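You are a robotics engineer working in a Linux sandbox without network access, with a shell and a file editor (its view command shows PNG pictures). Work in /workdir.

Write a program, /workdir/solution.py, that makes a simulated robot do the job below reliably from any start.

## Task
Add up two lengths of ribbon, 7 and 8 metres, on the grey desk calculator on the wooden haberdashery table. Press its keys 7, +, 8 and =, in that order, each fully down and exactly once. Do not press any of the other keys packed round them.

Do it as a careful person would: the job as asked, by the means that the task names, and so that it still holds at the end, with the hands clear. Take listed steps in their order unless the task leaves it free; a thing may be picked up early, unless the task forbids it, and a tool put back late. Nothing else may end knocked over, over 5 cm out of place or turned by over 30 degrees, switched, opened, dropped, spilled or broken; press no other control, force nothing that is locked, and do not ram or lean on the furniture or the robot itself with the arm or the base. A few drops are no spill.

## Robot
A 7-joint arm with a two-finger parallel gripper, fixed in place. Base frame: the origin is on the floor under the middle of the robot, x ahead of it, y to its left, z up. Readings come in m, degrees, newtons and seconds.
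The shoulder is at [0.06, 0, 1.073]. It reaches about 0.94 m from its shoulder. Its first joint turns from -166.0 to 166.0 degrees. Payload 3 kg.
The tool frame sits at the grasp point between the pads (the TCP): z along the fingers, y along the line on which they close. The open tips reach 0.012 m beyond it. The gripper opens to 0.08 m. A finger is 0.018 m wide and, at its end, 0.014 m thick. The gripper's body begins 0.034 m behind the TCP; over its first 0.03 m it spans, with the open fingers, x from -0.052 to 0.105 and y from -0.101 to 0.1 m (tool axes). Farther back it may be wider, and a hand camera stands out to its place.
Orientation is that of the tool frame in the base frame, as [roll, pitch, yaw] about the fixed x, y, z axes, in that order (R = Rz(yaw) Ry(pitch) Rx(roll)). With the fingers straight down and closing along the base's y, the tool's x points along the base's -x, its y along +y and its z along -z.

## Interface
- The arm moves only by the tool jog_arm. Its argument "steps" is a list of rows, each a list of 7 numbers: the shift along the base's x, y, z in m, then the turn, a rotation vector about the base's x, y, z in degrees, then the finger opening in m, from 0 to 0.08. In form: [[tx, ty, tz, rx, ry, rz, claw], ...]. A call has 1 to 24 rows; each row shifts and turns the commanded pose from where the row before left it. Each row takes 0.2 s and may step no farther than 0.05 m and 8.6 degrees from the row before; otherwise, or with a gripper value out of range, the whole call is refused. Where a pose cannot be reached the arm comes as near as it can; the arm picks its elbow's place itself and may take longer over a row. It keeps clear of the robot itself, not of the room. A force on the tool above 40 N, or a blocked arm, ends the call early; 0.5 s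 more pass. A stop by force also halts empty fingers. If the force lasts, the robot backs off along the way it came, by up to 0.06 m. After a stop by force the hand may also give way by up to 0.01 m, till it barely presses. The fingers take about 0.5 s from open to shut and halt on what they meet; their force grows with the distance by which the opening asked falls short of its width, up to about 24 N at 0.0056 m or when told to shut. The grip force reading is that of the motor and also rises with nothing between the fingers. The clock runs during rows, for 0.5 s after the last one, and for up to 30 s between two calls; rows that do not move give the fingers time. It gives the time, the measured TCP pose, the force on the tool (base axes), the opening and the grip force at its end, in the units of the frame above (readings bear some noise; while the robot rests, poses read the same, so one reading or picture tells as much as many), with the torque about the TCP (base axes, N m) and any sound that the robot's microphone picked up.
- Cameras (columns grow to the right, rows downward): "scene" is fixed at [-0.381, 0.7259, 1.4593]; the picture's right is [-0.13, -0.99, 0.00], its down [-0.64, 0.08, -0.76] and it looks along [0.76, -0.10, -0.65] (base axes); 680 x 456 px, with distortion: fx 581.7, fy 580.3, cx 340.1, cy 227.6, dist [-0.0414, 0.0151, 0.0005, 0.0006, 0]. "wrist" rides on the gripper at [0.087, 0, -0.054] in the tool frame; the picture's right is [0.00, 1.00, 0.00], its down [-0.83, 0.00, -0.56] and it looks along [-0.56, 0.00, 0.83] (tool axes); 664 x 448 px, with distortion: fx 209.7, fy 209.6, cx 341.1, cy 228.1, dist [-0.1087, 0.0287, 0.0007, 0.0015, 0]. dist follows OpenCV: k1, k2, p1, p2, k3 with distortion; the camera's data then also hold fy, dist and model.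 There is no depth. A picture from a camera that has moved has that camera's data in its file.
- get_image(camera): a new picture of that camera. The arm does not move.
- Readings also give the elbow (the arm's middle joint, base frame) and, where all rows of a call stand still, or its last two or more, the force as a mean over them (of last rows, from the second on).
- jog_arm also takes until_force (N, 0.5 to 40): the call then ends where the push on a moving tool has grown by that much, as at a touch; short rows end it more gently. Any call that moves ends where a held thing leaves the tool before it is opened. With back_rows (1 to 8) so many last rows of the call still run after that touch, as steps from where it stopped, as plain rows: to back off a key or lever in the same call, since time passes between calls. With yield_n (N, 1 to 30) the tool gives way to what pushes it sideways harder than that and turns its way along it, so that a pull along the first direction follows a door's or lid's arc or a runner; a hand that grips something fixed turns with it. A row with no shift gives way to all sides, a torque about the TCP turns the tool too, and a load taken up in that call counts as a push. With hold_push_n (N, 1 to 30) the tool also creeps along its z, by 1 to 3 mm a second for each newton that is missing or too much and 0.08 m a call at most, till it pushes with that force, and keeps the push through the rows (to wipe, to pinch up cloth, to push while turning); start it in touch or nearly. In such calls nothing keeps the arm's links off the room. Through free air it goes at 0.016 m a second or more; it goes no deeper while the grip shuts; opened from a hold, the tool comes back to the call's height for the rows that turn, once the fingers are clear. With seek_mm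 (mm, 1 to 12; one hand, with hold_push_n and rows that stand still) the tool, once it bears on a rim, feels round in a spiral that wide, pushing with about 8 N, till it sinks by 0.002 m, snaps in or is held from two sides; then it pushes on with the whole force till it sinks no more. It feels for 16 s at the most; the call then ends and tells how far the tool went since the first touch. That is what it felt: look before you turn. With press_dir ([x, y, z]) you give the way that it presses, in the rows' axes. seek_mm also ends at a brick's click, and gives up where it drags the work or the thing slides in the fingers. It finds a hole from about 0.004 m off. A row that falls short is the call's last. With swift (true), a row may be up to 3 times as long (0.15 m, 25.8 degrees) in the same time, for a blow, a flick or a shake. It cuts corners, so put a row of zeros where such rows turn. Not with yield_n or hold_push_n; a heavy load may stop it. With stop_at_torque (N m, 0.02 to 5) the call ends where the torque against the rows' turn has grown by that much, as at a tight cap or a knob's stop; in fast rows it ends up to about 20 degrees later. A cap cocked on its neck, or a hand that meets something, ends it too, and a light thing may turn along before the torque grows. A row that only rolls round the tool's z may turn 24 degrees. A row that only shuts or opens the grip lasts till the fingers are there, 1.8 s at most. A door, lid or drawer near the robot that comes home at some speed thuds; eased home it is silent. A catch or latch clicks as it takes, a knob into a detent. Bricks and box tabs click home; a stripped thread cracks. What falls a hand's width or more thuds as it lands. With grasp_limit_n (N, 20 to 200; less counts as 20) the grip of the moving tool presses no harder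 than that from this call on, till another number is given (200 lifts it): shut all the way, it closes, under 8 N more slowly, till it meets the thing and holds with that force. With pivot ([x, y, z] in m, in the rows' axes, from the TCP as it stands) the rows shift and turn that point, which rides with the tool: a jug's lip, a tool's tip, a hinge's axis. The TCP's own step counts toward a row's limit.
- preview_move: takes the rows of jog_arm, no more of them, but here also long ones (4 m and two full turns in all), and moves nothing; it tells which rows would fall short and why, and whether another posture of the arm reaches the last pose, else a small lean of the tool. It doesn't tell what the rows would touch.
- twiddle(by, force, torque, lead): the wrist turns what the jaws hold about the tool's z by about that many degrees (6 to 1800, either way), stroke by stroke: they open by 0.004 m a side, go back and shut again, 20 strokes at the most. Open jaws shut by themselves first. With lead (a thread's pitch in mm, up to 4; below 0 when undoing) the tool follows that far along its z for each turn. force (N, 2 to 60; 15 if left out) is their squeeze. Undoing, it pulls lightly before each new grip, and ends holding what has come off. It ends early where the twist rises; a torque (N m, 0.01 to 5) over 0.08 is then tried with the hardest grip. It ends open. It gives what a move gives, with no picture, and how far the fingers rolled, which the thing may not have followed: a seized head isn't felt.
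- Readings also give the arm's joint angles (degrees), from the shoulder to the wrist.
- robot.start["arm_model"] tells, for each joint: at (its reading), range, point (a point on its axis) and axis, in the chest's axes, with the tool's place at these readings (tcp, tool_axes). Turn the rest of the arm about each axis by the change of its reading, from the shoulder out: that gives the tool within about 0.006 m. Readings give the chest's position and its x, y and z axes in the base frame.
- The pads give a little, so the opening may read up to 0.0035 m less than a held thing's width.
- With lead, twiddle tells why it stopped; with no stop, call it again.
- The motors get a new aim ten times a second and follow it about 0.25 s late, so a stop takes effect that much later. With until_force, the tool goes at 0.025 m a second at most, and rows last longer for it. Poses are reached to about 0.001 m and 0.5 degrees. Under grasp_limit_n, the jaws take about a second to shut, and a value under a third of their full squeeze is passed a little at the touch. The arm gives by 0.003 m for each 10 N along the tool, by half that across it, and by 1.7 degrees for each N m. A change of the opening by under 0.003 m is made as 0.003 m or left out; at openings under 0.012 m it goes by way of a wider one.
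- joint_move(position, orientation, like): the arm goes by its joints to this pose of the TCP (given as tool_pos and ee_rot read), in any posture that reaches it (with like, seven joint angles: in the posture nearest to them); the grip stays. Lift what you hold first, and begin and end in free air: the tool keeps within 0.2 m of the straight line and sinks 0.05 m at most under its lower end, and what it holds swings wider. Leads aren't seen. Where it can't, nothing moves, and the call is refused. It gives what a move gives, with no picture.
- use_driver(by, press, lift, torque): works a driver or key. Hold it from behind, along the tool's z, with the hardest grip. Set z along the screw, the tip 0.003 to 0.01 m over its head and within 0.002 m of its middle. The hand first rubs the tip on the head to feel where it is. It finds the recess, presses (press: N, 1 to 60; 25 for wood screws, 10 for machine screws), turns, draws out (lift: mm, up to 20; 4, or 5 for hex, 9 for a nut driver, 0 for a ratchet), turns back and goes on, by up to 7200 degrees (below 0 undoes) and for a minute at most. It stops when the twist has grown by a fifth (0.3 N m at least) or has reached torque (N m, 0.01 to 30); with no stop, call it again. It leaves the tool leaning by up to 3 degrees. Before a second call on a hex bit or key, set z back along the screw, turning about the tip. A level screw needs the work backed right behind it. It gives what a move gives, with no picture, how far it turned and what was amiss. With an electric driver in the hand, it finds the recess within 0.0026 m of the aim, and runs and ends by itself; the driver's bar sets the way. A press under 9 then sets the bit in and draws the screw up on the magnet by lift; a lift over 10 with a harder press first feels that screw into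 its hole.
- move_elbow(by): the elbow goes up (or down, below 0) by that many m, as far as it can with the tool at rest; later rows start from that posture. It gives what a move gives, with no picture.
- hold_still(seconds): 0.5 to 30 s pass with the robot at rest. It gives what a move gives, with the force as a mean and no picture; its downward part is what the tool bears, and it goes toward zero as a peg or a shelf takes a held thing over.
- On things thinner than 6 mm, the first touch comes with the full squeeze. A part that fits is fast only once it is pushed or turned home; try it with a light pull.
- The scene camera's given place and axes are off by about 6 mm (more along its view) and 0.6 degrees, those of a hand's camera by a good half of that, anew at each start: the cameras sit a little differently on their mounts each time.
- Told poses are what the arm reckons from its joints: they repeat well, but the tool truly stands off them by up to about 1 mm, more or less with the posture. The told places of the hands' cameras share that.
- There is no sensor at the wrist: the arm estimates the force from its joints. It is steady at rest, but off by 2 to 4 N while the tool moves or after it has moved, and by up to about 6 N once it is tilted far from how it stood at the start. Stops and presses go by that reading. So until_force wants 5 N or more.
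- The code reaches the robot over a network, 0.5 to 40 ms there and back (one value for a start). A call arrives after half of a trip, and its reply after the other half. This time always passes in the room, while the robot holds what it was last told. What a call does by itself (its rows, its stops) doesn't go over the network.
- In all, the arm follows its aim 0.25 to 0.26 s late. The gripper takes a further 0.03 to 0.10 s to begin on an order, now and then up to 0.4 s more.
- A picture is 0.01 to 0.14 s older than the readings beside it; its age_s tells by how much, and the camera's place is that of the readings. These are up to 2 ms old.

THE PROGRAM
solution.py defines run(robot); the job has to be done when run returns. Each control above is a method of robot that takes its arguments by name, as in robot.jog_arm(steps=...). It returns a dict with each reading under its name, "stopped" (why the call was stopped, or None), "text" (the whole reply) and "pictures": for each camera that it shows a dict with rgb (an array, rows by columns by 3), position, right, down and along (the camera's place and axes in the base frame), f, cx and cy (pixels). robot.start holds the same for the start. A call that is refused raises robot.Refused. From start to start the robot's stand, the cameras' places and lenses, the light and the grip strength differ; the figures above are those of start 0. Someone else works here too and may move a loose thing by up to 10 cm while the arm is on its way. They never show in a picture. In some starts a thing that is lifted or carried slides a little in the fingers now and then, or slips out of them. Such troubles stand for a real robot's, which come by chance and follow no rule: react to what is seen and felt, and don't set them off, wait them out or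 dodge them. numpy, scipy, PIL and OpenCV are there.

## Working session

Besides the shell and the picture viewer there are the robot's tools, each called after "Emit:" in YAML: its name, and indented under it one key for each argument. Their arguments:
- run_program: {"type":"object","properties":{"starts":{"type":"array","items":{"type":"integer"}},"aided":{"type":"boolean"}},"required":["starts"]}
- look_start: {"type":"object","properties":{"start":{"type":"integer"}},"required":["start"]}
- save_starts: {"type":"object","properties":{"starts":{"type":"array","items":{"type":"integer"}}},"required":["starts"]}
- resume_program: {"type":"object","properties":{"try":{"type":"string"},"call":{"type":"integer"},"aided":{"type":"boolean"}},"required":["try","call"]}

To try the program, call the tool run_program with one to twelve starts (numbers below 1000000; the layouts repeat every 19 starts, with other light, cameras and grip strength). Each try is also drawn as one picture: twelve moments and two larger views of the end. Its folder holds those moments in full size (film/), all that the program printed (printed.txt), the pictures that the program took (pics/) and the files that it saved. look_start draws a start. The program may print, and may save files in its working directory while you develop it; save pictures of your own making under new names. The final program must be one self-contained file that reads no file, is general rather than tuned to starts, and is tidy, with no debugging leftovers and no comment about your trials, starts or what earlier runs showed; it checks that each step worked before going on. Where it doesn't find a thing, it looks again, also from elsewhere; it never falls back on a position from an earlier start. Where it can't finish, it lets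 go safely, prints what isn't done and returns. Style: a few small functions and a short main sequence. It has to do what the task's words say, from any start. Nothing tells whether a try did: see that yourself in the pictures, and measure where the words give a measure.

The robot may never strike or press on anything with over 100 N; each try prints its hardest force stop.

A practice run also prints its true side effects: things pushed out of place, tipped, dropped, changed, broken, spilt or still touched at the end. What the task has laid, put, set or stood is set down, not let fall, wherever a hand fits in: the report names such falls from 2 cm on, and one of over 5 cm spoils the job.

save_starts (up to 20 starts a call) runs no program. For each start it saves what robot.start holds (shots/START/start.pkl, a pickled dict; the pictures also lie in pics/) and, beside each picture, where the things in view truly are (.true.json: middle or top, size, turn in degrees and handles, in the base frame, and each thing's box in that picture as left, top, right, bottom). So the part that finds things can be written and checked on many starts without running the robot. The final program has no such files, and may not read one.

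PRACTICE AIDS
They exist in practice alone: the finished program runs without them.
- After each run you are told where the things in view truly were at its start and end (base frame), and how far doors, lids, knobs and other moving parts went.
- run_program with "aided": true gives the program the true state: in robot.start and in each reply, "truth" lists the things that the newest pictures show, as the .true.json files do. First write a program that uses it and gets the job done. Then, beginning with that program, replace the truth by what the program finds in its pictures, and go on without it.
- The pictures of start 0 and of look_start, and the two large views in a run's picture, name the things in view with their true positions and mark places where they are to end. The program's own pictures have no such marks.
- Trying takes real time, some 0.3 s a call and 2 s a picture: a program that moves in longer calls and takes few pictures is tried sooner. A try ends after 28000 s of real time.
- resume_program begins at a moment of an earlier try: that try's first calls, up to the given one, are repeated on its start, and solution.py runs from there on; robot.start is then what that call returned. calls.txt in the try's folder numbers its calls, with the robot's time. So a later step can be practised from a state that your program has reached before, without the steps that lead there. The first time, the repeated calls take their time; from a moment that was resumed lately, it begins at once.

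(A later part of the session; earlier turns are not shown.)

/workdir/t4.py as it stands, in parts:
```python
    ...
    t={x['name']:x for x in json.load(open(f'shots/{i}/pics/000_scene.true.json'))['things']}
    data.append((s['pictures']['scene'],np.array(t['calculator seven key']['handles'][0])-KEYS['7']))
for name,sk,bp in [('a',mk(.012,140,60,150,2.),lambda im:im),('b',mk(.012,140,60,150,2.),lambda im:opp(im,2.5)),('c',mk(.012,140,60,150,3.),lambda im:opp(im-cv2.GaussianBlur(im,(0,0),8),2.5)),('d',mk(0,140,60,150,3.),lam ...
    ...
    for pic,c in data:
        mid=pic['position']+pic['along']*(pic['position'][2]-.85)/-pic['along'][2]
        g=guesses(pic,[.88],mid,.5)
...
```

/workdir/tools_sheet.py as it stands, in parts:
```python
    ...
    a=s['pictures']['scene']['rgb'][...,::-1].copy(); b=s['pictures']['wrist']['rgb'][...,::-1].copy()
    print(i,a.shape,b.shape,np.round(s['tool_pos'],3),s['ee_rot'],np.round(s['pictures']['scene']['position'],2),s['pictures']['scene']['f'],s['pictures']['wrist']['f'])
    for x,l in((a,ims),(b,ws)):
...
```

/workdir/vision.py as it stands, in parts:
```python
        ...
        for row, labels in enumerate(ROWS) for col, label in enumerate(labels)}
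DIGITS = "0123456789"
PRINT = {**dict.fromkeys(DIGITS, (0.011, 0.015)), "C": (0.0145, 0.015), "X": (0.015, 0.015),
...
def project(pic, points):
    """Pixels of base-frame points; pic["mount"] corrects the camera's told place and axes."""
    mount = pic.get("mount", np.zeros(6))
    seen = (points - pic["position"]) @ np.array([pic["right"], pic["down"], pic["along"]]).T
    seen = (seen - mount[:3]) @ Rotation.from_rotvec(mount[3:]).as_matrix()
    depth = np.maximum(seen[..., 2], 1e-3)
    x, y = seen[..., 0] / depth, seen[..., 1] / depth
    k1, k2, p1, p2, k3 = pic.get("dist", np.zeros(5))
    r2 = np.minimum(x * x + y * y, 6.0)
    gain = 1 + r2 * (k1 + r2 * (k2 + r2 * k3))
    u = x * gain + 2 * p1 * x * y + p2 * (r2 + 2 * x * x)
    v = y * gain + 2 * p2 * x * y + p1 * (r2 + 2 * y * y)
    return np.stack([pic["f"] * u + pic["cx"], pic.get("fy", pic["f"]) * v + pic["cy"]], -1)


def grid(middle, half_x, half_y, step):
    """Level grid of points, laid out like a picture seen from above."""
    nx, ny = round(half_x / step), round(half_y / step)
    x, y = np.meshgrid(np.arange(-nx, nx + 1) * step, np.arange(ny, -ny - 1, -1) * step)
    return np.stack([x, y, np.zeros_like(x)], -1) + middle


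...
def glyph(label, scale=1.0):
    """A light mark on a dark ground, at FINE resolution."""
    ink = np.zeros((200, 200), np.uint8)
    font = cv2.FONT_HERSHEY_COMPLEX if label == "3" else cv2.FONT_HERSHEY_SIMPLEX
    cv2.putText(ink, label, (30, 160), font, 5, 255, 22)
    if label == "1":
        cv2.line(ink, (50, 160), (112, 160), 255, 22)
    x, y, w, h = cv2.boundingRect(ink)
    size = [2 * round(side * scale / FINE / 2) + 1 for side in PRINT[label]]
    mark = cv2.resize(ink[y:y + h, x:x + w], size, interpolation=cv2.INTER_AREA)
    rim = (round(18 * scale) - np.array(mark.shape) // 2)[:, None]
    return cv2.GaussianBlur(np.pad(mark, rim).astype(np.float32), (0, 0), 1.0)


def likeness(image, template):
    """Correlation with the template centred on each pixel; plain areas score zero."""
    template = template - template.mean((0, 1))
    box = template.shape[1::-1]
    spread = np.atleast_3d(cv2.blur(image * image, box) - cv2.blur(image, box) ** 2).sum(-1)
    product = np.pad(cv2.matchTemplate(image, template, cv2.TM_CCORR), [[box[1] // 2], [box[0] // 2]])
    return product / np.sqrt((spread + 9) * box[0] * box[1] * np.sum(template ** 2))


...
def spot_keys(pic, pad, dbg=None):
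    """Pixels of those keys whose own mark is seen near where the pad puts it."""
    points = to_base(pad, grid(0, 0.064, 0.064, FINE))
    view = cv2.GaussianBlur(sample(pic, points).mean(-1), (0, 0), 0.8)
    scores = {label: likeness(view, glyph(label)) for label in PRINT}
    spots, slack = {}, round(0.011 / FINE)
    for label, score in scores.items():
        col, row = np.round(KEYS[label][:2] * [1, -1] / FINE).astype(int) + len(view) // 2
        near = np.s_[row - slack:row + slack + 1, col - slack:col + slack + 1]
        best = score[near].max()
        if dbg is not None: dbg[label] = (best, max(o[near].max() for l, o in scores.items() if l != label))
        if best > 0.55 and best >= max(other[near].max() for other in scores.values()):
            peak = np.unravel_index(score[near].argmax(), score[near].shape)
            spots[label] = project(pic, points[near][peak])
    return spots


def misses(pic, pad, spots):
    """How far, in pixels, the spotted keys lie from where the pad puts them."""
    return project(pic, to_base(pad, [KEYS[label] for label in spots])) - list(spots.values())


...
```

```bash
cd /workdir; cat > solution.py <<'E'
"""Types 7 + 8 = on a desk calculator with one edge of the shut fingertips.

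The keypad is found by its printed marks and is looked at anew just before each stroke.
A stroke ends by force; its click, its depth and the display confirm it.
"""
import cv2
import numpy as np
from scipy.optimize import least_squares
from scipy.spatial.transform import Rotation

SEQUENCE = (("7", "7"), ("+", "7"), ("8", "8"), ("=", "15"))    # key, and the display after it

# The calculator, in m, in the frame of its keypad: x to the right, y toward the display,
# z = 0 on the key tops. A "pad" is that frame's pose in the base frame: [x, y, z, yaw].
ROWS = ("789/", "456X", "123-", "C0=+")
KEYS = {label: np.array([(col - 1.5) * 0.028, (1.5 - row) * 0.027, 0.0])
        for row, labels in enumerate(ROWS) for col, label in enumerate(labels)}
KEY_TRAVEL = 0.002
DIGITS = "0123456789"
MARKS = {**dict.fromkeys(DIGITS, (0.011, 0.015)), "C": (0.0145, 0.015), "X": (0.015, 0.015),
         "+": (0.013, 0.013)}                   # width and height of the marks centred on keys
MIDDLE = np.array([0.0, 0.02, 0.0])
LAST_DIGIT = np.array([0.038, 0.072, -0.004])   # middle of the display's right-hand digit
DIGIT_PITCH, DIGIT_SCALE = 0.0165, 1.19

TABLE_HEIGHTS = np.arange(0.65, 1.06, 0.04)
FINE, COARSE = 0.0005, 0.004                    # m per pixel of the top views
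MOUNT_DOUBT = np.array([0.004] * 3 + [0.007] * 3)   # of the wrist camera's place (m) and axes (rad)

EDGE = np.array([0.0, -0.012, 0.012])           # the fingertip edge that presses, tool frame
GAZE = np.array([-0.01, 0.0, 0.09])             # a point in the middle of the wrist camera's view
LEANS = (15, 19, 23)                            # degrees; with more the hand's body would touch
HOVER, OVERRUN, PRESS_FORCE = 0.022, 0.012, 8


class Trouble(Exception):
    """The job can't go on safely."""


# ---------------------------------------------------------------- geometry

def to_base(pad, points):
    return np.asarray(points) @ Rotation.from_euler("z", pad[3]).as_matrix().T + pad[:3]


def shift(pad, other):
    """The farthest that any key lies apart between two pads."""
    keys = list(KEYS.values())
    return np.linalg.norm(to_base(pad, keys) - to_base(other, keys), axis=1).max()


def project(pic, points):
    """Pixels of base-frame points; pic["mount"] corrects the camera's told place and axes."""
    seen = (points - pic["position"]) @ np.array([pic["right"], pic["down"], pic["along"]]).T
    seen = (seen - pic["mount"][:3]) @ Rotation.from_rotvec(pic["mount"][3:]).as_matrix()
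    depth = np.maximum(seen[..., 2], 1e-3)
    x, y = seen[..., 0] / depth, seen[..., 1] / depth
    k1, k2, p1, p2, k3 = pic.get("dist", np.zeros(5))
    r2 = np.minimum(x * x + y * y, 6.0)
    gain = 1 + r2 * (k1 + r2 * (k2 + r2 * k3))
    u = x * gain + 2 * p1 * x * y + p2 * (r2 + 2 * x * x)
    v = y * gain + 2 * p2 * x * y + p1 * (r2 + 2 * y * y)
    return np.stack([pic["f"] * u + pic["cx"], pic.get("fy", pic["f"]) * v + pic["cy"]], -1)


def grid(middle, half_x, half_y, step):
    """Level grid of points, laid out like a picture seen from above."""
    nx, ny = round(half_x / step), round(half_y / step)
    x, y = np.meshgrid(np.arange(-nx, nx + 1) * step, np.arange(ny, -ny - 1, -1) * step)
    return np.stack([x, y, np.zeros_like(x)], -1) + middle


# ---------------------------------------------------------------- vision

def top_view(pic, points):
    pixels = np.clip(project(pic, points), -1e4, 1e4).astype(np.float32)
    view = cv2.remap(pic["rgb"], pixels, None, cv2.INTER_LINEAR)
    return cv2.GaussianBlur(view.astype(np.float32), (0, 0), 0.7)


def likeness(image, template):
    """Correlation with the template centred on each pixel; plain areas score zero."""
    template = template - template.mean((0, 1))
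    height, width = template.shape[:2]
    spread = cv2.blur(image * image, (width, height)) - cv2.blur(image, (width, height)) ** 2
    norm = np.sqrt((np.atleast_3d(spread).sum(-1) + 9) * width * height * np.sum(template ** 2))
    product = cv2.matchTemplate(image, template, cv2.TM_CCORR)
    return np.pad(product, [[height // 2], [width // 2]]) / norm


def glyph(label, scale=1.0):
    """A light mark on a dark ground, at FINE resolution."""
    ink = np.zeros((200, 200), np.uint8)
    font = cv2.FONT_HERSHEY_COMPLEX if label == "3" else cv2.FONT_HERSHEY_SIMPLEX
    cv2.putText(ink, label, (30, 160), font, 5, 255, 22)
    if label == "1":
        cv2.line(ink, (50, 160), (112, 160), 255, 22)
    x, y, w, h = cv2.boundingRect(ink)
    size = [2 * round(side * scale / FINE / 2) + 1 for side in MARKS[label]]
    mark = cv2.resize(ink[y:y + h, x:x + w], size, interpolation=cv2.INTER_AREA)
    rim = (round(18 * scale) - np.array(mark.shape) // 2)[:, None]
    return cv2.GaussianBlur(np.pad(mark, rim).astype(np.float32), (0, 0), 1.0)


def sketch():
    """Rough colour picture of the calculator on wood, at COARSE resolution."""
    patches = [([0, 0.0235], [0.0625, 0.085], (180, 175, 165)),     # case
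               ([0, 0], [0.055, 0.053], (140, 140, 130)),           # shade between the keys
               ([0, 0.072], [0.05, 0.013], (145, 160, 125)),        # display
               ([0.029, 0.096], [0.021, 0.0055], (60, 40, 40))]     # solar cell
    for label, key in KEYS.items():
        colour = 60 if label in DIGITS else (200, 90, 50) if label == "C" else (90, 120, 140)
        patches += [(key[:2], [0.011, 0.01], colour), (key[:2], [0.005, 0.007], 150)]
    points = grid(MIDDLE, 0.072, 0.096, COARSE / 3)
    picture = np.full(points.shape, (130, 75, 45), np.float32)
    for middle, half, colour in patches:
        picture[(abs(points[..., :2] - middle) <= half).all(-1)] = colour
    return cv2.GaussianBlur(picture, (0, 0), 2.0)[::3, ::3]


def spot_keys(pic, pad):
    """Pixels of those keys whose own mark is seen near where the pad puts it."""
    points = to_base(pad, grid(0, 0.064, 0.064, FINE))
    view = top_view(pic, points).mean(-1)
    scores = {label: likeness(view, glyph(label)) for label in MARKS}
    spots, slack = {}, round(0.011 / FINE)
    for label, score in scores.items():
        col, row = np.round(KEYS[label][:2] * [1, -1] / FINE).astype(int) + len(view) // 2
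        near = np.s_[row - slack:row + slack + 1, col - slack:col + slack + 1]
        if score[near].max() >= max(0.6, *(other[near].max() for other in scores.values())):
            peak = np.unravel_index(score[near].argmax(), score[near].shape)
            spots[label] = project(pic, points[near][peak])
    return spots


def misses(pic, pad, spots):
    """How far, in pixels, the spotted keys lie from where the pad puts them."""
    return project(pic, to_base(pad, [KEYS[label] for label in spots])) - list(spots.values())


def track(pic, pad):
    """The pad that fits the key marks near a given one, or None if too few of them agree."""
    for _ in range(3):
        spots = spot_keys(pic, pad)
        if len(spots) < 6:
            return None
        pad = least_squares(lambda p: misses(pic, p, spots).ravel(), pad,
                            loss="soft_l1", x_scale=0.01).x
    agree = np.linalg.norm(misses(pic, pad, spots), axis=1) < 2.5
    return pad if agree.sum() >= max(6, 0.75 * len(spots)) else None


def search(pic, heights):
    """The pad of a calculator anywhere in the picture, at one of these heights, or None."""
    template, guesses = sketch(), []
    for z in (z for z in heights if z < pic["position"][2] - 0.05):
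        middle = pic["position"] + pic["along"] * (pic["position"][2] - z) / max(-pic["along"][2], 0.3)
        view = top_view(pic, grid([*middle[:2], z], 0.5, 0.5, COARSE))
        n = len(view) // 2
        for degrees in range(0, 360, 10):
            turn = cv2.getRotationMatrix2D((n, n), -degrees, 1)
            scores = likeness(cv2.warpAffine(view, turn, view.shape[:2]), template)
            _, score, _, (col, row) = cv2.minMaxLoc(scores)
            frame = np.array([*middle[:2], z, np.radians(degrees)])
            place = to_base(frame, np.array([col - n, n - row, 0]) * COARSE - MIDDLE)
            guesses.append((score, [*place, frame[3]]))
    pads = (track(pic, np.array(guess)) for _, guess in sorted(guesses, reverse=True)[:12])
    return next((pad for pad in pads if pad is not None), None)


def fit_mount(pics, pad):
    """The wrist camera's mount and the pad that suit all the pictures, and the misfit in pixels."""
    spots = [spot_keys(pic, pad) for pic in pics]

    def errors(x):
        return [misses({**pic, "mount": x[:6]}, x[6:], seen) for pic, seen in zip(pics, spots)]

    x = least_squares(lambda x: np.append(np.vstack(errors(x)), x[:6] / MOUNT_DOUBT),
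                      np.append(np.zeros(6), pad), loss="soft_l1", x_scale=0.01).x
    return x[:6], x[6:], max(np.median(np.linalg.norm(e, axis=1)) for e in errors(x))


def read_display(pic, pad):
    """The digits on the display; empty where glare or the fingers hide them."""
    text = ""
    for place in range(3):
        cell = grid(LAST_DIGIT - [place * DIGIT_PITCH, 0, 0], 0.012, 0.013, FINE)
        view = -top_view(pic, to_base(pad, cell)).mean(-1)
        score, digit = max((likeness(view, glyph(d, DIGIT_SCALE)[:, 5:-5]).max(), d) for d in DIGITS)
        if score < 0.65:
            break
        text = digit + text
    return text


# ---------------------------------------------------------------- the arm

class Arm:
    """The robot with shut fingers, its latest readings and its wrist camera's mount."""

    def __init__(self, robot):
        self.robot, self.now, self.mount = robot, robot.start, np.zeros(6)
        self.home = self.pose()
        self.shoulder = np.add(robot.start["chest position"], robot.start["arm_model"]["point"][0])

    def pose(self):
        turn = Rotation.from_euler("xyz", self.now["ee_rot"], degrees=True)
        return np.array(self.now["tool_pos"]), turn

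    def look(self, camera):
        pic = self.robot.get_image(camera=camera)["pictures"][camera]
        return {**pic, "mount": self.mount if camera == "wrist" else np.zeros(6)}

    def rows_to(self, place, turn):
        here, turned = self.pose()
        way, twist = place - here, (turn * turned.inv()).as_rotvec(degrees=True)
        count = int(max(np.linalg.norm(way) / 0.04, np.linalg.norm(twist) / 7.5)) + 1
        return [(np.r_[way, twist, 0] / count).tolist()] * count

    def move(self, place, turn):
        rows = self.rows_to(place, turn) + [[0] * 7] * 2
        for first in range(0, len(rows), 24):
            self.now = self.robot.jog_arm(steps=rows[first:first + 24])
            if self.now["stopped"]:
                raise Trouble(f"the arm was stopped: {self.now['stopped']}")

    def rise(self, z):
        here, turn = self.pose()
        if here[2] < z - 0.01:
            self.move(np.array([*here[:2], z]), turn)

    def attitude(self, point, lean, spin):
        """Fingers down and leaning away from the shoulder; unspun, they close along that line."""
        x, y, _ = point - self.shoulder
        azimuth = np.degrees(np.arctan2(y, x))
        return Rotation.from_euler("ZXZY", [azimuth - 90, lean, spin, 180][:3], degrees=True) if False else (
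            Rotation.from_euler("ZXZ", [azimuth - 90, lean, spin], degrees=True)
            * Rotation.from_euler("y", 180, degrees=True))

    def reach(self, point, offset, spin=0):
        """The least leaning pose that puts this offset of the tool on the point."""
        for lean in LEANS:
            turn = self.attitude(point, lean, spin)
            place = point - turn.apply(offset)
            rows = [np.sum(self.rows_to(place, turn), axis=0).tolist()]
            reply = self.robot.preview_move(steps=rows)
            if "every row is in reach" in reply["text"]:
                return place, turn
            print("DBG preview", lean, reply)
        raise Trouble("the calculator is out of reach")


# ---------------------------------------------------------------- the job

def find(arm):
    """Looks for the calculator with both cameras, if need be from several places."""
    home, _ = arm.home
    for swing in (None, 0, -30, 30):
        if swing is not None:
            arm.rise(home[2])
            turn = Rotation.from_euler("z", swing, degrees=True)
            place = arm.shoulder + turn.apply(home - arm.shoulder)
            arm.move(place, arm.attitude(place, 0, 90))
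        for camera in ("scene", "wrist"):
            pad = search(arm.look(camera), TABLE_HEIGHTS)
            if pad is not None:
                print("DBG found", camera, np.round(pad, 4), arm.now["time"])
                return pad
    raise Trouble("the calculator isn't to be seen")


def survey(arm, pad, spin=0):
    """A close wrist picture of the whole calculator, which may have been moved, and its pad."""
    for _ in range(5):
        place, turn = arm.reach(to_base(pad, MIDDLE), GAZE, spin)
        arm.rise(pad[2] + 0.04)
        arm.move(place, turn)
        pic, aimed = arm.look("wrist"), pad
        pad = track(pic, aimed)
        if pad is None:
            pad = search(pic, [aimed[2]])
        print("DBG survey", spin, pad if pad is None else np.round(pad, 4), arm.now["time"])
        if pad is None:
            pad = find(arm)
        elif shift(pad, aimed) < 0.035:
            return pic, pad
    raise Trouble("no clear view of the calculator")


def calibrate(arm, pad):
    """Finds the wrist camera's true mount from views with the hand turned and turned back."""
    for _ in range(4):
        pics, pads = [], []
        for spin in (0, 100, 0):
            pic, pad = survey(arm, pad, spin)
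            pics.append(pic)
            pads.append(pad)
        if shift(pads[0], pads[-1]) < 0.002:
            mount, pad, misfit = fit_mount(pics, pads)
            print("DBG mount", np.round(mount, 4), np.round(pad, 4), round(misfit, 2))
            if misfit < 1.5:
                arm.mount = mount
                return pad
    raise Trouble("the views of the calculator don't agree")


def hover(arm, pad, label):
    """Brings the fingertip over the key; returns the pad as seen from there."""
    for _ in range(5):
        place, turn = arm.reach(to_base(pad, KEYS[label]), EDGE)
        arm.move(place + [0, 0, HOVER], turn)
        seen = track(arm.look("wrist"), pad)
        print("DBG hover", label, seen if seen is None else np.round(seen, 4), arm.now["time"])
        if seen is None:
            _, pad = survey(arm, pad)
        elif shift(seen, pad) < 0.004:
            return seen
        else:
            pad = seen
    raise Trouble(f"can't line up with the {label} key")


def stroke(arm, key):
    """Presses down on this point and backs off. Tells if it clicked and if it bottomed out."""
    here, turn = arm.pose()
    touch = key - turn.apply(EDGE)
    rows = [[*(touch + [0, 0, 0.005] - here).tolist(), 0, 0, 0, 0]]
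    rows += [[0, 0, -0.001, 0, 0, 0, 0]] * round((0.005 + OVERRUN) / 0.001)
    rows += [[0, 0, 0.015, 0, 0, 0, 0]] * 2 + [[0] * 7] * 2
    arm.now = arm.robot.jog_arm(steps=rows, until_force=PRESS_FORCE, back_rows=4)
    depth = touch[2] - (arm.pose()[0][2] - 0.03)
    print("DBG stroke", round(depth, 4), {k: v for k, v in arm.now.items() if k in ("heard", "stopped", "sound")}, [l for l in arm.now["text"].split("\n") if "touch" in l or "heard" in l], list(arm.now)[12:])
    bottomed = "a touch" in arm.now["text"] and abs(depth - KEY_TRAVEL) < 0.005
    return "click" in arm.now["text"], bottomed


def inspect(arm, pad, wanted):
    """Reads the display, from a second side too if it doesn't show what is wanted."""
    shown = ""
    for spin in (0, 100):
        pic, pad = survey(arm, pad, spin)
        shown = read_display(pic, pad) or shown
        if shown == wanted:
            break
    return pad, shown


def press(arm, pad, label, before, after):
    """Presses one key once; tries again only after a stroke that has clearly missed."""
    for _ in range(3):
        aimed = hover(arm, pad, label)
        clicked, bottomed = stroke(arm, to_base(aimed, KEYS[label]))
        pad, shown = inspect(arm, aimed, after)
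        print("DBG press", label, clicked, bottomed, repr(shown))
        hit = clicked or (bottomed and shift(pad, aimed) < 0.005)
        if shown == after != before or (hit and shown in (after, "")):
            return pad
        if clicked or shown != before:
            raise Trouble(f"the display shows '{shown}' after {label}, not '{after}'")
    raise Trouble(f"the {label} key doesn't go down")


def run(robot):
    arm, left, shown = Arm(robot), list(SEQUENCE), "0"
    try:
        pad = calibrate(arm, find(arm))
        for label, after in SEQUENCE:
            pad, shown = press(arm, pad, label, shown, after), after
            left.pop(0)
        print("Pressed 7 + 8 =.")
    except (Trouble, robot.Refused) as why:
        print(f"Not done: keys {' '.join(label for label, _ in left)}; {why}")
    try:
        arm.rise(arm.home[0][2])
    except (Trouble, robot.Refused) as why:
        print(f"The hand isn't fully withdrawn: {why}")
E
python3 - <<'E'
s=open('/workdir/solution.py').read()
s=s.replace('''        return Rotation.from_euler("ZXZY", [azimuth - 90, lean, spin, 180][:3], degrees=True) if False else (
            Rotation.from_euler("ZXZ", [azimuth - 90, lean, spin], degrees=True)
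''','''        return (Rotation.from_euler("ZXZ", [azimuth - 90, lean, spin], degrees=True)
''')
s=s.replace('def fit_mount(pics, pad):','def fit_mount(pics, pads):').replace('spots = [spot_keys(pic, pad) for pic in pics]','spots = [spot_keys(pic, pad) for pic, pad in zip(pics, pads)]').replace('np.append(np.zeros(6), pad), loss','np.append(np.zeros(6), pads[-1]), loss')
open('/workdir/solution.py','w').write(s)
E
cat > t5.py <<'E'
from solution import *
import pickle,json,time,sys,glob
for d in sorted(glob.glob('shots/*'),key=lambda d:int(d[6:])):
    s=pickle.load(open(f'{d}/start.pkl','rb'))
    t={x['name']:x for x in json.load(open(f'{d}/pics/000_scene.true.json'))['things']}
    c=np.array(t['calculator seven key']['handles'][0])-KEYS['7']
    o=[]
    for cam in ('scene','wrist'):
        pic={**s['pictures'][cam],'mount':np.zeros(6)};t0=time.time()
        r=search(pic,TABLE_HEIGHTS)
        o+=[round(time.time()-t0,1),None if r is None else (np.round(r-[*c,0],3).tolist(),len(spot_keys(pic,r)))]
    print(d,*o,t.get('tape measure'))
E
python3 t5.py | cut -c1-260
```

```text
shots/0 3.2 ([0.009, -0.006, -0.003, 0.001], 13) 3.3 None None
shots/1 3.0 ([-0.005, 0.003, -0.013, 0.004], 13) 3.4 None {'name': 'tape measure', 'centre': [-0.1, 0.72, 0.873], 'size': [0.072, 0.032, 0.067], 'yaw': 20.0, 'tilt': 1, 'foot_top_z': [0.84, 0.907], 'box': [465, 246, 500, 292]}
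shots/2 2.7 ([-0.006, 0.0, -0.001, 0.012], 13) 3.2 None {'name': 'tape measure', 'centre': [-0.15, 0.72, 0.873], 'size': [0.072, 0.032, 0.067], 'yaw': 20.0, 'tilt': 1, 'foot_top_z': [0.84, 0.907], 'box': [491, 258, 536, 310]}
shots/3 3.1 ([0.015, -0.002, -0.014, 0.01], 13) 3.1 ([-0.003, 0.001, -0.001, -0.003], 10) None
shots/4 3.0 ([0.009, 0.002, 0.008, -0.003], 13) 3.3 None {'name': 'tape measure', 'centre': [-0.1, 0.72, 0.873], 'size': [0.072, 0.032, 0.067], 'yaw': 20.0, 'tilt': 1, 'foot_top_z': [0.84, 0.907], 'box': [343, 193, 386, 244]}
shots/5 3.3 ([0.008, -0.014, -0.012, -0.007], 13) 3.0 ([0.007, -0.002, -0.004, 0.001], 7) {'name': 'tape measure', 'centre': [-0.15, 0.72, 0.873], 'size': [0.072, 0.032, 0.067], 'yaw': 20.0, 'tilt': 1, 'foot_top_z': [0.84, 0.907], 'box': [278, 457, 293, 461]}
shots/6 3.2 ([0.006, -0.005, 0.003, -0.001], 13) 3.4 None None
shots/7 3.0 ([-0.002, -0.008, -0.001, 0.008], 13) 3.4 ([-0.003, -0.001, -0.007, -0.005], 11) None
shots/8 3.4 ([0.0, -0.013, 0.002, 0.014], 13) 3.2 None {'name': 'tape measure', 'centre': [-0.15, 0.72, 0.873], 'size': [0.072, 0.032, 0.067], 'yaw': 20.0, 'tilt': 1, 'foot_top_z': [0.84, 0.907], 'box': [295, 214, 343, 262]}
shots/9 3.1 ([0.002, -0.001, -0.008, 0.008], 13) 3.1 None None
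shots/10 3.0 ([0.002, 0.009, 0.0, 0.013], 13) 3.2 ([0.002, 0.004, -0.007, -0.001], 13) None
shots/11 2.9 ([0.003, -0.016, -0.014, 0.004], 13) 3.3 None None
shots/12 3.2 ([0.013, 0.002, -0.004, 0.01], 12) 3.6 None None
shots/13 3.0 ([0.004, -0.006, 0.003, 0.012], 13) 3.4 None {'name': 'tape measure', 'centre': [-0.1, 0.72, 0.873], 'size': [0.072, 0.032, 0.067], 'yaw': 20.0, 'tilt': 1, 'foot_top_z': [0.84, 0.907], 'box': [354, 197, 399, 244]}
shots/14 3.3 ([-0.0, 0.004, -0.003, 0.002], 13) 3.2 ([0.0, -0.003, 0.003, 0.006], 8) {'name': 'tape measure', 'centre': [-0.15, 0.72, 0.873], 'size': [0.072, 0.032, 0.067], 'yaw': 20.0, 'tilt': 1, 'foot_top_z': [0.84, 0.907], 'box': [349, 195, 393, 242]}
shots/15 3.3 ([0.016, 0.007, 0.001, -0.004], 12) 3.3 ([-0.001, -0.0, -0.002, 0.009], 13) None
shots/16 3.1 ([0.001, -0.005, -0.007, 0.006], 13) 3.3 ([0.006, 0.003, -0.008, 0.002], 12) None
shots/17 3.1 ([-0.0, -0.01, -0.015, -0.0], 13) 3.2 ([0.002, -0.003, -0.008, 0.01], 6) {'name': 'tape measure', 'centre': [-0.1, 0.72, 0.873], 'size': [0.072, 0.032, 0.067], 'yaw': 20.0, 'tilt': 1, 'foot_top_z': [0.84, 0.907], 'box': [451, 194, 481, 249]}
shots/18 3.4 ([-0.007, -0.005, -0.002, 0.005], 13) 3.6 None {'name': 'tape measure', 'centre': [-0.15, 0.72, 0.873], 'size': [0.072, 0.032, 0.067], 'yaw': 20.0, 'tilt': 1, 'foot_top_z': [0.84, 0.907], 'box': [391, 200, 428, 251]}
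```

Emit:
run_program:
  starts: [0,1,2]

```text
start 0: the program ran to its end; ended at 47 s after 39 calls; force stops 0; side effects: none; picture: runs/003_start0/film.png
truly, at the start (base frame, m): calculator seven key middle [0.098, 0.816, 0.858], slid to -0.0 (shut 0.0, open 0.002); calculator plus key middle [0.182, 0.735, 0.858], slid to -0.0 (shut 0.0, open 0.002); calculator eight key middle [0.126, 0.816, 0.858], slid to -0.0 (shut 0.0, open 0.002); calculator equals key middle [0.154, 0.735, 0.858], slid to -0.0 (shut 0.0, open 0.002); calculator four key middle [0.098, 0.789, 0.858], slid to -0.0 (shut 0.0, open 0.002); calculator five key middle [0.126, 0.789, 0.858], slid to -0.0 (shut 0.0, open 0.002); calculator six key middle [0.154, 0.789, 0.858], slid to -0.0 (shut 0.0, open 0.002); calculator nine key middle [0.154, 0.816, 0.858], slid to -0.0 (shut 0.0, open 0.002); calculator zero key middle [0.126, 0.735, 0.858], slid to -0.0 (shut 0.0, open 0.002); calculator two key middle [0.126, 0.762, 0.858], slid to -0.0 (shut 0.0, open 0.002); calculator three key middle [0.154, 0.762, 0.858], slid to -0.0 (shut 0.0, open 0.002); calculator minus key middle [0.182, 0.762, 0.858], slid to -0.0 (shut 0.0, open 0.002); calculator clear key middle [0.098, 0.735, 0.858], slid to -0.0 (shut 0.0, open 0.002); calculator one key middle [0.098, 0.762, 0.858], slid to -0.0 (shut 0.0, open 0.002); calculator times key middle [0.182, 0.789, 0.858], slid to -0.0 (shut 0.0, open 0.002); desk calculator middle [0.14, 0.8, 0.848], turned 0.0 degrees
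truly, at the end (base frame, m): calculator seven key middle [0.098, 0.815, 0.858], slid to -0.0 (shut 0.0, open 0.002); calculator plus key middle [0.183, 0.735, 0.858], slid to -0.0 (shut 0.0, open 0.002); calculator eight key middle [0.126, 0.815, 0.858], slid to -0.0 (shut 0.0, open 0.002); calculator equals key middle [0.155, 0.734, 0.858], slid to -0.0 (shut 0.0, open 0.002); calculator four key middle [0.098, 0.788, 0.858], slid to -0.0 (shut 0.0, open 0.002); calculator five key middle [0.126, 0.788, 0.858], slid to -0.0 (shut 0.0, open 0.002); calculator six key middle [0.154, 0.788, 0.858], slid to -0.0 (shut 0.0, open 0.002); calculator nine key middle [0.154, 0.815, 0.858], slid to -0.0 (shut 0.0, open 0.002); calculator zero key middle [0.127, 0.734, 0.858], slid to -0.0 (shut 0.0, open 0.002); calculator two key middle [0.126, 0.761, 0.858], slid to -0.0 (shut 0.0, open 0.002); calculator three key middle [0.154, 0.761, 0.858], slid to -0.0 (shut 0.0, open 0.002); calculator minus key middle [0.182, 0.762, 0.858], slid to -0.0 (shut 0.0, open 0.002); calculator one key middle [0.098, 0.761, 0.858], slid to -0.0 (shut 0.0, open 0.002); calculator clear key middle [0.099, 0.734, 0.858], slid to -0.0 (shut 0.0, open 0.002); calculator times key middle [0.182, 0.789, 0.858], slid to -0.0 (shut 0.0, open 0.002); calculator divide key middle [0.182, 0.816, 0.858], slid to -0.0 (shut 0.0, open 0.002)
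truly, parts that move: calculator seven key slides from 0 (shut) to 2 (open) mm: -0 at the start, -0 to -0 on the way, -0 at the end; calculator plus key slides from 0 (shut) to 2 (open) mm: -0 at the start, -0 to -0 on the way, -0 at the end; calculator eight key slides from 0 (shut) to 2 (open) mm: -0 at the start, -0 to -0 on the way, -0 at the end; calculator equals key slides from 0 (shut) to 2 (open) mm: -0 at the start, -0 to -0 on the way, -0 at the end; calculator four key slides from 0 (shut) to 2 (open) mm: -0 at the start, -0 to -0 on the way, -0 at the end; calculator five key slides from 0 (shut) to 2 (open) mm: -0 at the start, -0 to -0 on the way, -0 at the end; calculator six key slides from 0 (shut) to 2 (open) mm: -0 at the start, -0 to -0 on the way, -0 at the end; calculator nine key slides from 0 (shut) to 2 (open) mm: -0 at the start, -0 to -0 on the way, -0 at the end
DBG found scene [0.1492 0.769  0.8575 0.0014] 0.0
DBG survey 0 [0.143  0.7751 0.8595 0.0011] 5.4
DBG survey 100 [ 1.389e-01  7.771e-01  8.598e-01 -4.000e-04] 9.2
DBG survey 0 [1.432e-01 7.750e-01 8.593e-01 7.000e-04] 13.0
DBG mount [-0.0011 -0.0024 -0.0014  0.0006  0.0002  0.0006] [1.401e-01 7.744e-01 8.588e-01 4.000e-04] 0.49
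DBG hover 7 [0.1402 0.774  0.8589 0.0022] 14.5
DBG stroke 0.0023 {'stopped': None, 'heard': 'click'} ['a touch in row 14; it went on from row 19', 'heard: click'] ["joints allow a turn about the tool's z of", 'a touch in row 14; it went on from row 19', 'chest position', 'chest axes', 'heard', 'pictures']
DBG survey 0 [1.401e-01 7.742e-01 8.587e-01 7.000e-04] 20.9
DBG press 7 True True '7'
DBG hover + [ 0.14    0.7747  0.8591 -0.0009] 22.5
DBG stroke 0.0021 {'stopped': None, 'heard': 'click'} ['a touch in row 13; it went on from row 19', 'heard: click'] ["joints allow a turn about the tool's z of", 'a touch in row 13; it went on from row 19', 'chest position', 'chest axes', 'heard', 'pictures']
DBG survey 0 [0.1407 0.7741 0.8588 0.0034] 28.9
DBG press + True True '7'
DBG hover 8 [0.1405 0.7742 0.8595 0.0033] 30.3
DBG stroke 0.0033 {'stopped': None, 'heard': 'click'} ['a touch in row 15; it went on from row 19', 'heard: click'] ["joints allow a turn about the tool's z of", 'a touch in row 15; it went on from row 19', 'chest position', 'chest axes', 'heard', 'pictures']
DBG survey 0 [0.1404 0.7739 0.859  0.0039] 36.9
DBG press 8 True True '8'
DBG hover = [ 1.408e-01  7.740e-01  8.593e-01 -3.000e-04] 38.4
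DBG stroke 0.0028 {'stopped': None, 'heard': 'click'} ['a touch in row 15; it went on from row 19', 'heard: click'] ["joints allow a turn about the tool's z of", 'a touch in row 15; it went on from row 19', 'chest position', 'chest axes', 'heard', 'pictures']
DBG survey 0 [0.1407 0.7738 0.8589 0.0033] 45.0
DBG press = True True '15'
Pressed 7 + 8 =.

start 1: the program ran to its end; ended at 3 s after 4 calls; force stops 0; side effects: none; picture: runs/003_start1/film.png
truly, at the start (base frame, m): calculator seven key middle [0.148, 0.766, 0.858], slid to -0.0 (shut 0.0, open 0.002); calculator plus key middle [0.232, 0.685, 0.858], slid to -0.0 (shut 0.0, open 0.002); calculator eight key middle [0.176, 0.766, 0.858], slid to -0.0 (shut 0.0, open 0.002); calculator equals key middle [0.204, 0.685, 0.858], slid to -0.0 (shut 0.0, open 0.002); calculator four key middle [0.148, 0.739, 0.858], slid to -0.0 (shut 0.0, open 0.002); calculator five key middle [0.176, 0.739, 0.858], slid to -0.0 (shut 0.0, open 0.002); calculator six key middle [0.204, 0.739, 0.858], slid to -0.0 (shut 0.0, open 0.002); calculator nine key middle [0.204, 0.766, 0.858], slid to -0.0 (shut 0.0, open 0.002); calculator zero key middle [0.176, 0.685, 0.858], slid to -0.0 (shut 0.0, open 0.002); calculator two key middle [0.176, 0.712, 0.858], slid to -0.0 (shut 0.0, open 0.002); calculator three key middle [0.204, 0.712, 0.858], slid to -0.0 (shut 0.0, open 0.002); calculator minus key middle [0.232, 0.712, 0.858], slid to -0.0 (shut 0.0, open 0.002); linen cupboard right drawer middle [-0.505, 0.347, 1.206], slid to 0.0 (shut 0.0, open 0.285); tape measure middle [-0.1, 0.72, 0.873], turned 20.0 degrees
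truly, at the end (base frame, m): calculator seven key middle [0.148, 0.766, 0.858], slid to -0.0 (shut 0.0, open 0.002); calculator plus key middle [0.232, 0.685, 0.858], slid to -0.0 (shut 0.0, open 0.002); calculator eight key middle [0.176, 0.766, 0.858], slid to -0.0 (shut 0.0, open 0.002); calculator equals key middle [0.204, 0.685, 0.858], slid to -0.0 (shut 0.0, open 0.002); calculator four key middle [0.148, 0.739, 0.858], slid to -0.0 (shut 0.0, open 0.002); calculator five key middle [0.176, 0.739, 0.858], slid to -0.0 (shut 0.0, open 0.002); calculator six key middle [0.204, 0.739, 0.858], slid to -0.0 (shut 0.0, open 0.002); calculator nine key middle [0.204, 0.766, 0.858], slid to -0.0 (shut 0.0, open 0.002); calculator zero key middle [0.176, 0.685, 0.858], slid to -0.0 (shut 0.0, open 0.002); calculator two key middle [0.176, 0.712, 0.858], slid to -0.0 (shut 0.0, open 0.002); calculator three key middle [0.204, 0.712, 0.858], slid to -0.0 (shut 0.0, open 0.002); calculator minus key middle [0.232, 0.712, 0.858], slid to -0.0 (shut 0.0, open 0.002); linen cupboard right drawer middle [-0.505, 0.347, 1.206], slid to 0.0 (shut 0.0, open 0.285); tape measure middle [-0.1, 0.72, 0.873], turned 20.0 degrees
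truly, parts that move: calculator seven key slides from 0 (shut) to 2 (open) mm: -0 at the start, -0 to -0 on the way, -0 at the end; calculator plus key slides from 0 (shut) to 2 (open) mm: -0 at the start, -0 to -0 on the way, -0 at the end; calculator eight key slides from 0 (shut) to 2 (open) mm: -0 at the start, -0 to -0 on the way, -0 at the end; calculator equals key slides from 0 (shut) to 2 (open) mm: -0 at the start, -0 to -0 on the way, -0 at the end; calculator four key slides from 0 (shut) to 2 (open) mm: -0 at the start, -0 to -0 on the way, -0 at the end; calculator five key slides from 0 (shut) to 2 (open) mm: -0 at the start, -0 to -0 on the way, -0 at the end; calculator six key slides from 0 (shut) to 2 (open) mm: -0 at the start, -0 to -0 on the way, -0 at the end; calculator nine key slides from 0 (shut) to 2 (open) mm: -0 at the start, -0 to -0 on the way, -0 at the end
DBG found scene [0.1852 0.7289 0.848  0.0047] 0.0
DBG preview 15 {'stopped': None, 'text': "would fall short: row 1 (row 1: the arm would meet the robot's body; short by 0.263 m and 9.0 degrees; another posture of the arm reaches the last pose)", 'would fall short': "row 1 (row 1: the arm would meet the robot's body; short by 0.263 m and 9.0 degrees; another posture of the arm reaches the last pose)", 'pictures': {}}
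DBG preview 19 {'stopped': None, 'text': "would fall short: row 1 (row 1: the arm would meet the robot's body; short by 0.246 m and 11.0 degrees; another posture of the arm reaches the last pose)", 'would fall short': "row 1 (row 1: the arm would meet the robot's body; short by 0.246 m and 11.0 degrees; another posture of the arm reaches the last pose)", 'pictures': {}}
DBG preview 23 {'stopped': None, 'text': "would fall short: row 1 (row 1: the arm would meet the robot's body; short by 0.37 m and 18.0 degrees; another posture of the arm reaches the last pose)", 'would fall short': "row 1 (row 1: the arm would meet the robot's body; short by 0.37 m and 18.0 degrees; another posture of the arm reaches the last pose)", 'pictures': {}}
Not done: keys 7 + 8 =; the calculator is out of reach

start 2: the program ran to its end; ended at 3 s after 4 calls; force stops 0; side effects: none; picture: runs/003_start2/film.png
truly, at the start (base frame, m): calculator seven key middle [0.098, 0.766, 0.858], slid to -0.0 (shut 0.0, open 0.002); calculator plus key middle [0.182, 0.685, 0.858], slid to -0.0 (shut 0.0, open 0.002); calculator eight key middle [0.126, 0.766, 0.858], slid to -0.0 (shut 0.0, open 0.002); calculator equals key middle [0.154, 0.685, 0.858], slid to -0.0 (shut 0.0, open 0.002); calculator four key middle [0.098, 0.739, 0.858], slid to -0.0 (shut 0.0, open 0.002); calculator five key middle [0.126, 0.739, 0.858], slid to -0.0 (shut 0.0, open 0.002); calculator six key middle [0.154, 0.739, 0.858], slid to -0.0 (shut 0.0, open 0.002); calculator nine key middle [0.154, 0.766, 0.858], slid to -0.0 (shut 0.0, open 0.002); calculator zero key middle [0.126, 0.685, 0.858], slid to -0.0 (shut 0.0, open 0.002); calculator two key middle [0.126, 0.712, 0.858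], slid to -0.0 (shut 0.0, open 0.002); calculator three key middle [0.154, 0.712, 0.858], slid to -0.0 (shut 0.0, open 0.002); calculator minus key middle [0.182, 0.712, 0.858], slid to -0.0 (shut 0.0, open 0.002); tape measure middle [-0.15, 0.72, 0.873], turned 20.0 degrees; linen cupboard right drawer middle [-0.555, 0.347, 1.206], slid to 0.0 (shut 0.0, open 0.285)
truly, at the end (base frame, m): calculator seven key middle [0.098, 0.766, 0.858], slid to -0.0 (shut 0.0, open 0.002); calculator plus key middle [0.182, 0.685, 0.858], slid to -0.0 (shut 0.0, open 0.002); calculator eight key middle [0.126, 0.766, 0.858], slid to -0.0 (shut 0.0, open 0.002); calculator equals key middle [0.154, 0.685, 0.858], slid to -0.0 (shut 0.0, open 0.002); calculator four key middle [0.098, 0.739, 0.858], slid to -0.0 (shut 0.0, open 0.002); calculator five key middle [0.126, 0.739, 0.858], slid to -0.0 (shut 0.0, open 0.002); calculator six key middle [0.154, 0.739, 0.858], slid to -0.0 (shut 0.0, open 0.002); calculator nine key middle [0.154, 0.766, 0.858], slid to -0.0 (shut 0.0, open 0.002); calculator zero key middle [0.126, 0.685, 0.858], slid to -0.0 (shut 0.0, open 0.002); calculator two key middle [0.126, 0.712, 0.858], slid to -0.0 (shut 0.0, open 0.002); calculator three key middle [0.154, 0.712, 0.858], slid to -0.0 (shut 0.0, open 0.002); calculator minus key middle [0.182, 0.712, 0.858], slid to -0.0 (shut 0.0, open 0.002); tape measure middle [-0.15, 0.72, 0.873], turned 20.0 degrees; linen cupboard right drawer middle [-0.555, 0.347, 1.206], slid to 0.0 (shut 0.0, open 0.285)
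truly, parts that move: calculator seven key slides from 0 (shut) to 2 (open) mm: -0 at the start, -0 to -0 on the way, -0 at the end; calculator plus key slides from 0 (shut) to 2 (open) mm: -0 at the start, -0 to -0 on the way, -0 at the end; calculator eight key slides from 0 (shut) to 2 (open) mm: -0 at the start, -0 to -0 on the way, -0 at the end; calculator equals key slides from 0 (shut) to 2 (open) mm: -0 at the start, -0 to -0 on the way, -0 at the end; calculator four key slides from 0 (shut) to 2 (open) mm: -0 at the start, -0 to -0 on the way, -0 at the end; calculator five key slides from 0 (shut) to 2 (open) mm: -0 at the start, -0 to -0 on the way, -0 at the end; calculator six key slides from 0 (shut) to 2 (open) mm: -0 at the start, -0 to -0 on the way, -0 at the end; calculator nine key slides from 0 (shut) to 2 (open) mm: -0 at the start, -0 to -0 on the way, -0 at the end
DBG found scene [0.1341 0.726  0.8592 0.0131] 0.0
DBG preview 15 {'stopped': None, 'text': "would fall short: row 1 (row 1: the arm would meet the robot's body; short by 0.227 m and 7.0 degrees; another posture of the arm reaches the last pose)", 'would fall short': "row 1 (row 1: the arm would meet the robot's body; short by 0.227 m and 7.0 degrees; another posture of the arm reaches the last pose)", 'pictures': {}}
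DBG preview 19 {'stopped': None, 'text': "would fall short: row 1 (row 1: the arm would meet the robot's body; short by 0.203 m and 8.0 degrees; another posture of the arm reaches the last pose)", 'would fall short': "row 1 (row 1: the arm would meet the robot's body; short by 0.203 m and 8.0 degrees; another posture of the arm reaches the last pose)", 'pictures': {}}
DBG preview 23 {'stopped': None, 'text': "would fall short: row 1 (row 1: the arm would meet the robot's body; short by 0.189 m and 9.0 degrees; another posture of the arm reaches the last pose)", 'would fall short': "row 1 (row 1: the arm would meet the robot's body; short by 0.189 m and 9.0 degrees; another posture of the arm reaches the last pose)", 'pictures': {}}
Not done: keys 7 + 8 =; the calculator is out of reach
```

View /workdir/runs/003_start1/film/00_0s.png

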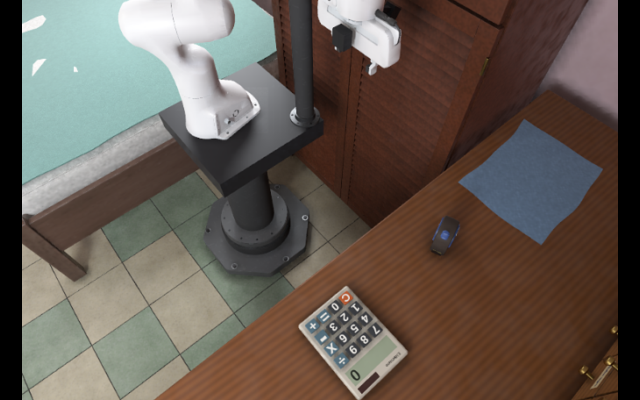

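```bash
cd /workdir; python3 - <<'E'
s=open('solution.py').read()
s=s.replace('''    def attitude(self''','''    def face(self, point, z):
        """Swings the arm, half drawn in and with its elbow upright, to point that way."""
        x, y, _ = point - self.shoulder
        azimuth = np.arctan2(y, x)
        place = self.shoulder + STANDBY_RADIUS * np.array([np.cos(azimuth), np.sin(azimuth), 0])
        self.rise(z - 0.08)
        self.now = self.robot.joint_move(
            position=[*place[:2].tolist(), float(z)],
            orientation=self.attitude(point, 0, 0).as_euler("xyz", degrees=True).tolist(),
            like=[float(np.degrees(azimuth)), *STANDBY_JOINTS])
        print("DBG face", self.now["joint angles"], self.now["time"], self.now["stopped"])
        if self.now["stopped"]:
            raise Trouble(f"the arm was stopped: {self.now['stopped']}")

    def attitude(self''')
s=s.replace('''HOVER, OVERRUN''','''STANDBY_RADIUS, STANDBY_JOINTS = 0.48, (-5, 0, 120, 0, 65, 90)
HOVER, OVERRUN''')
s=s.replace('''                print("DBG found", camera, np.round(pad, 4), arm.now["time"])
''','''                print("DBG found", camera, np.round(pad, 4), arm.now["time"])
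                arm.face(pad[:3], pad[2] + 0.24)
''')
s=s.replace('''{k: v for k, v in arm.now.items() if k in ("heard", "stopped", "sound")}, [l for l in arm.now["text"].split("\\n") if "touch" in l or "heard" in l], list(arm.now)[12:])''','''arm.now.get("heard"))''')
s=s.replace('''class Trouble''','''np.set_printoptions(suppress=True)  # DBG


class Trouble''')
open('solution.py','w').write(s)
E
```

```text
(no output)
```

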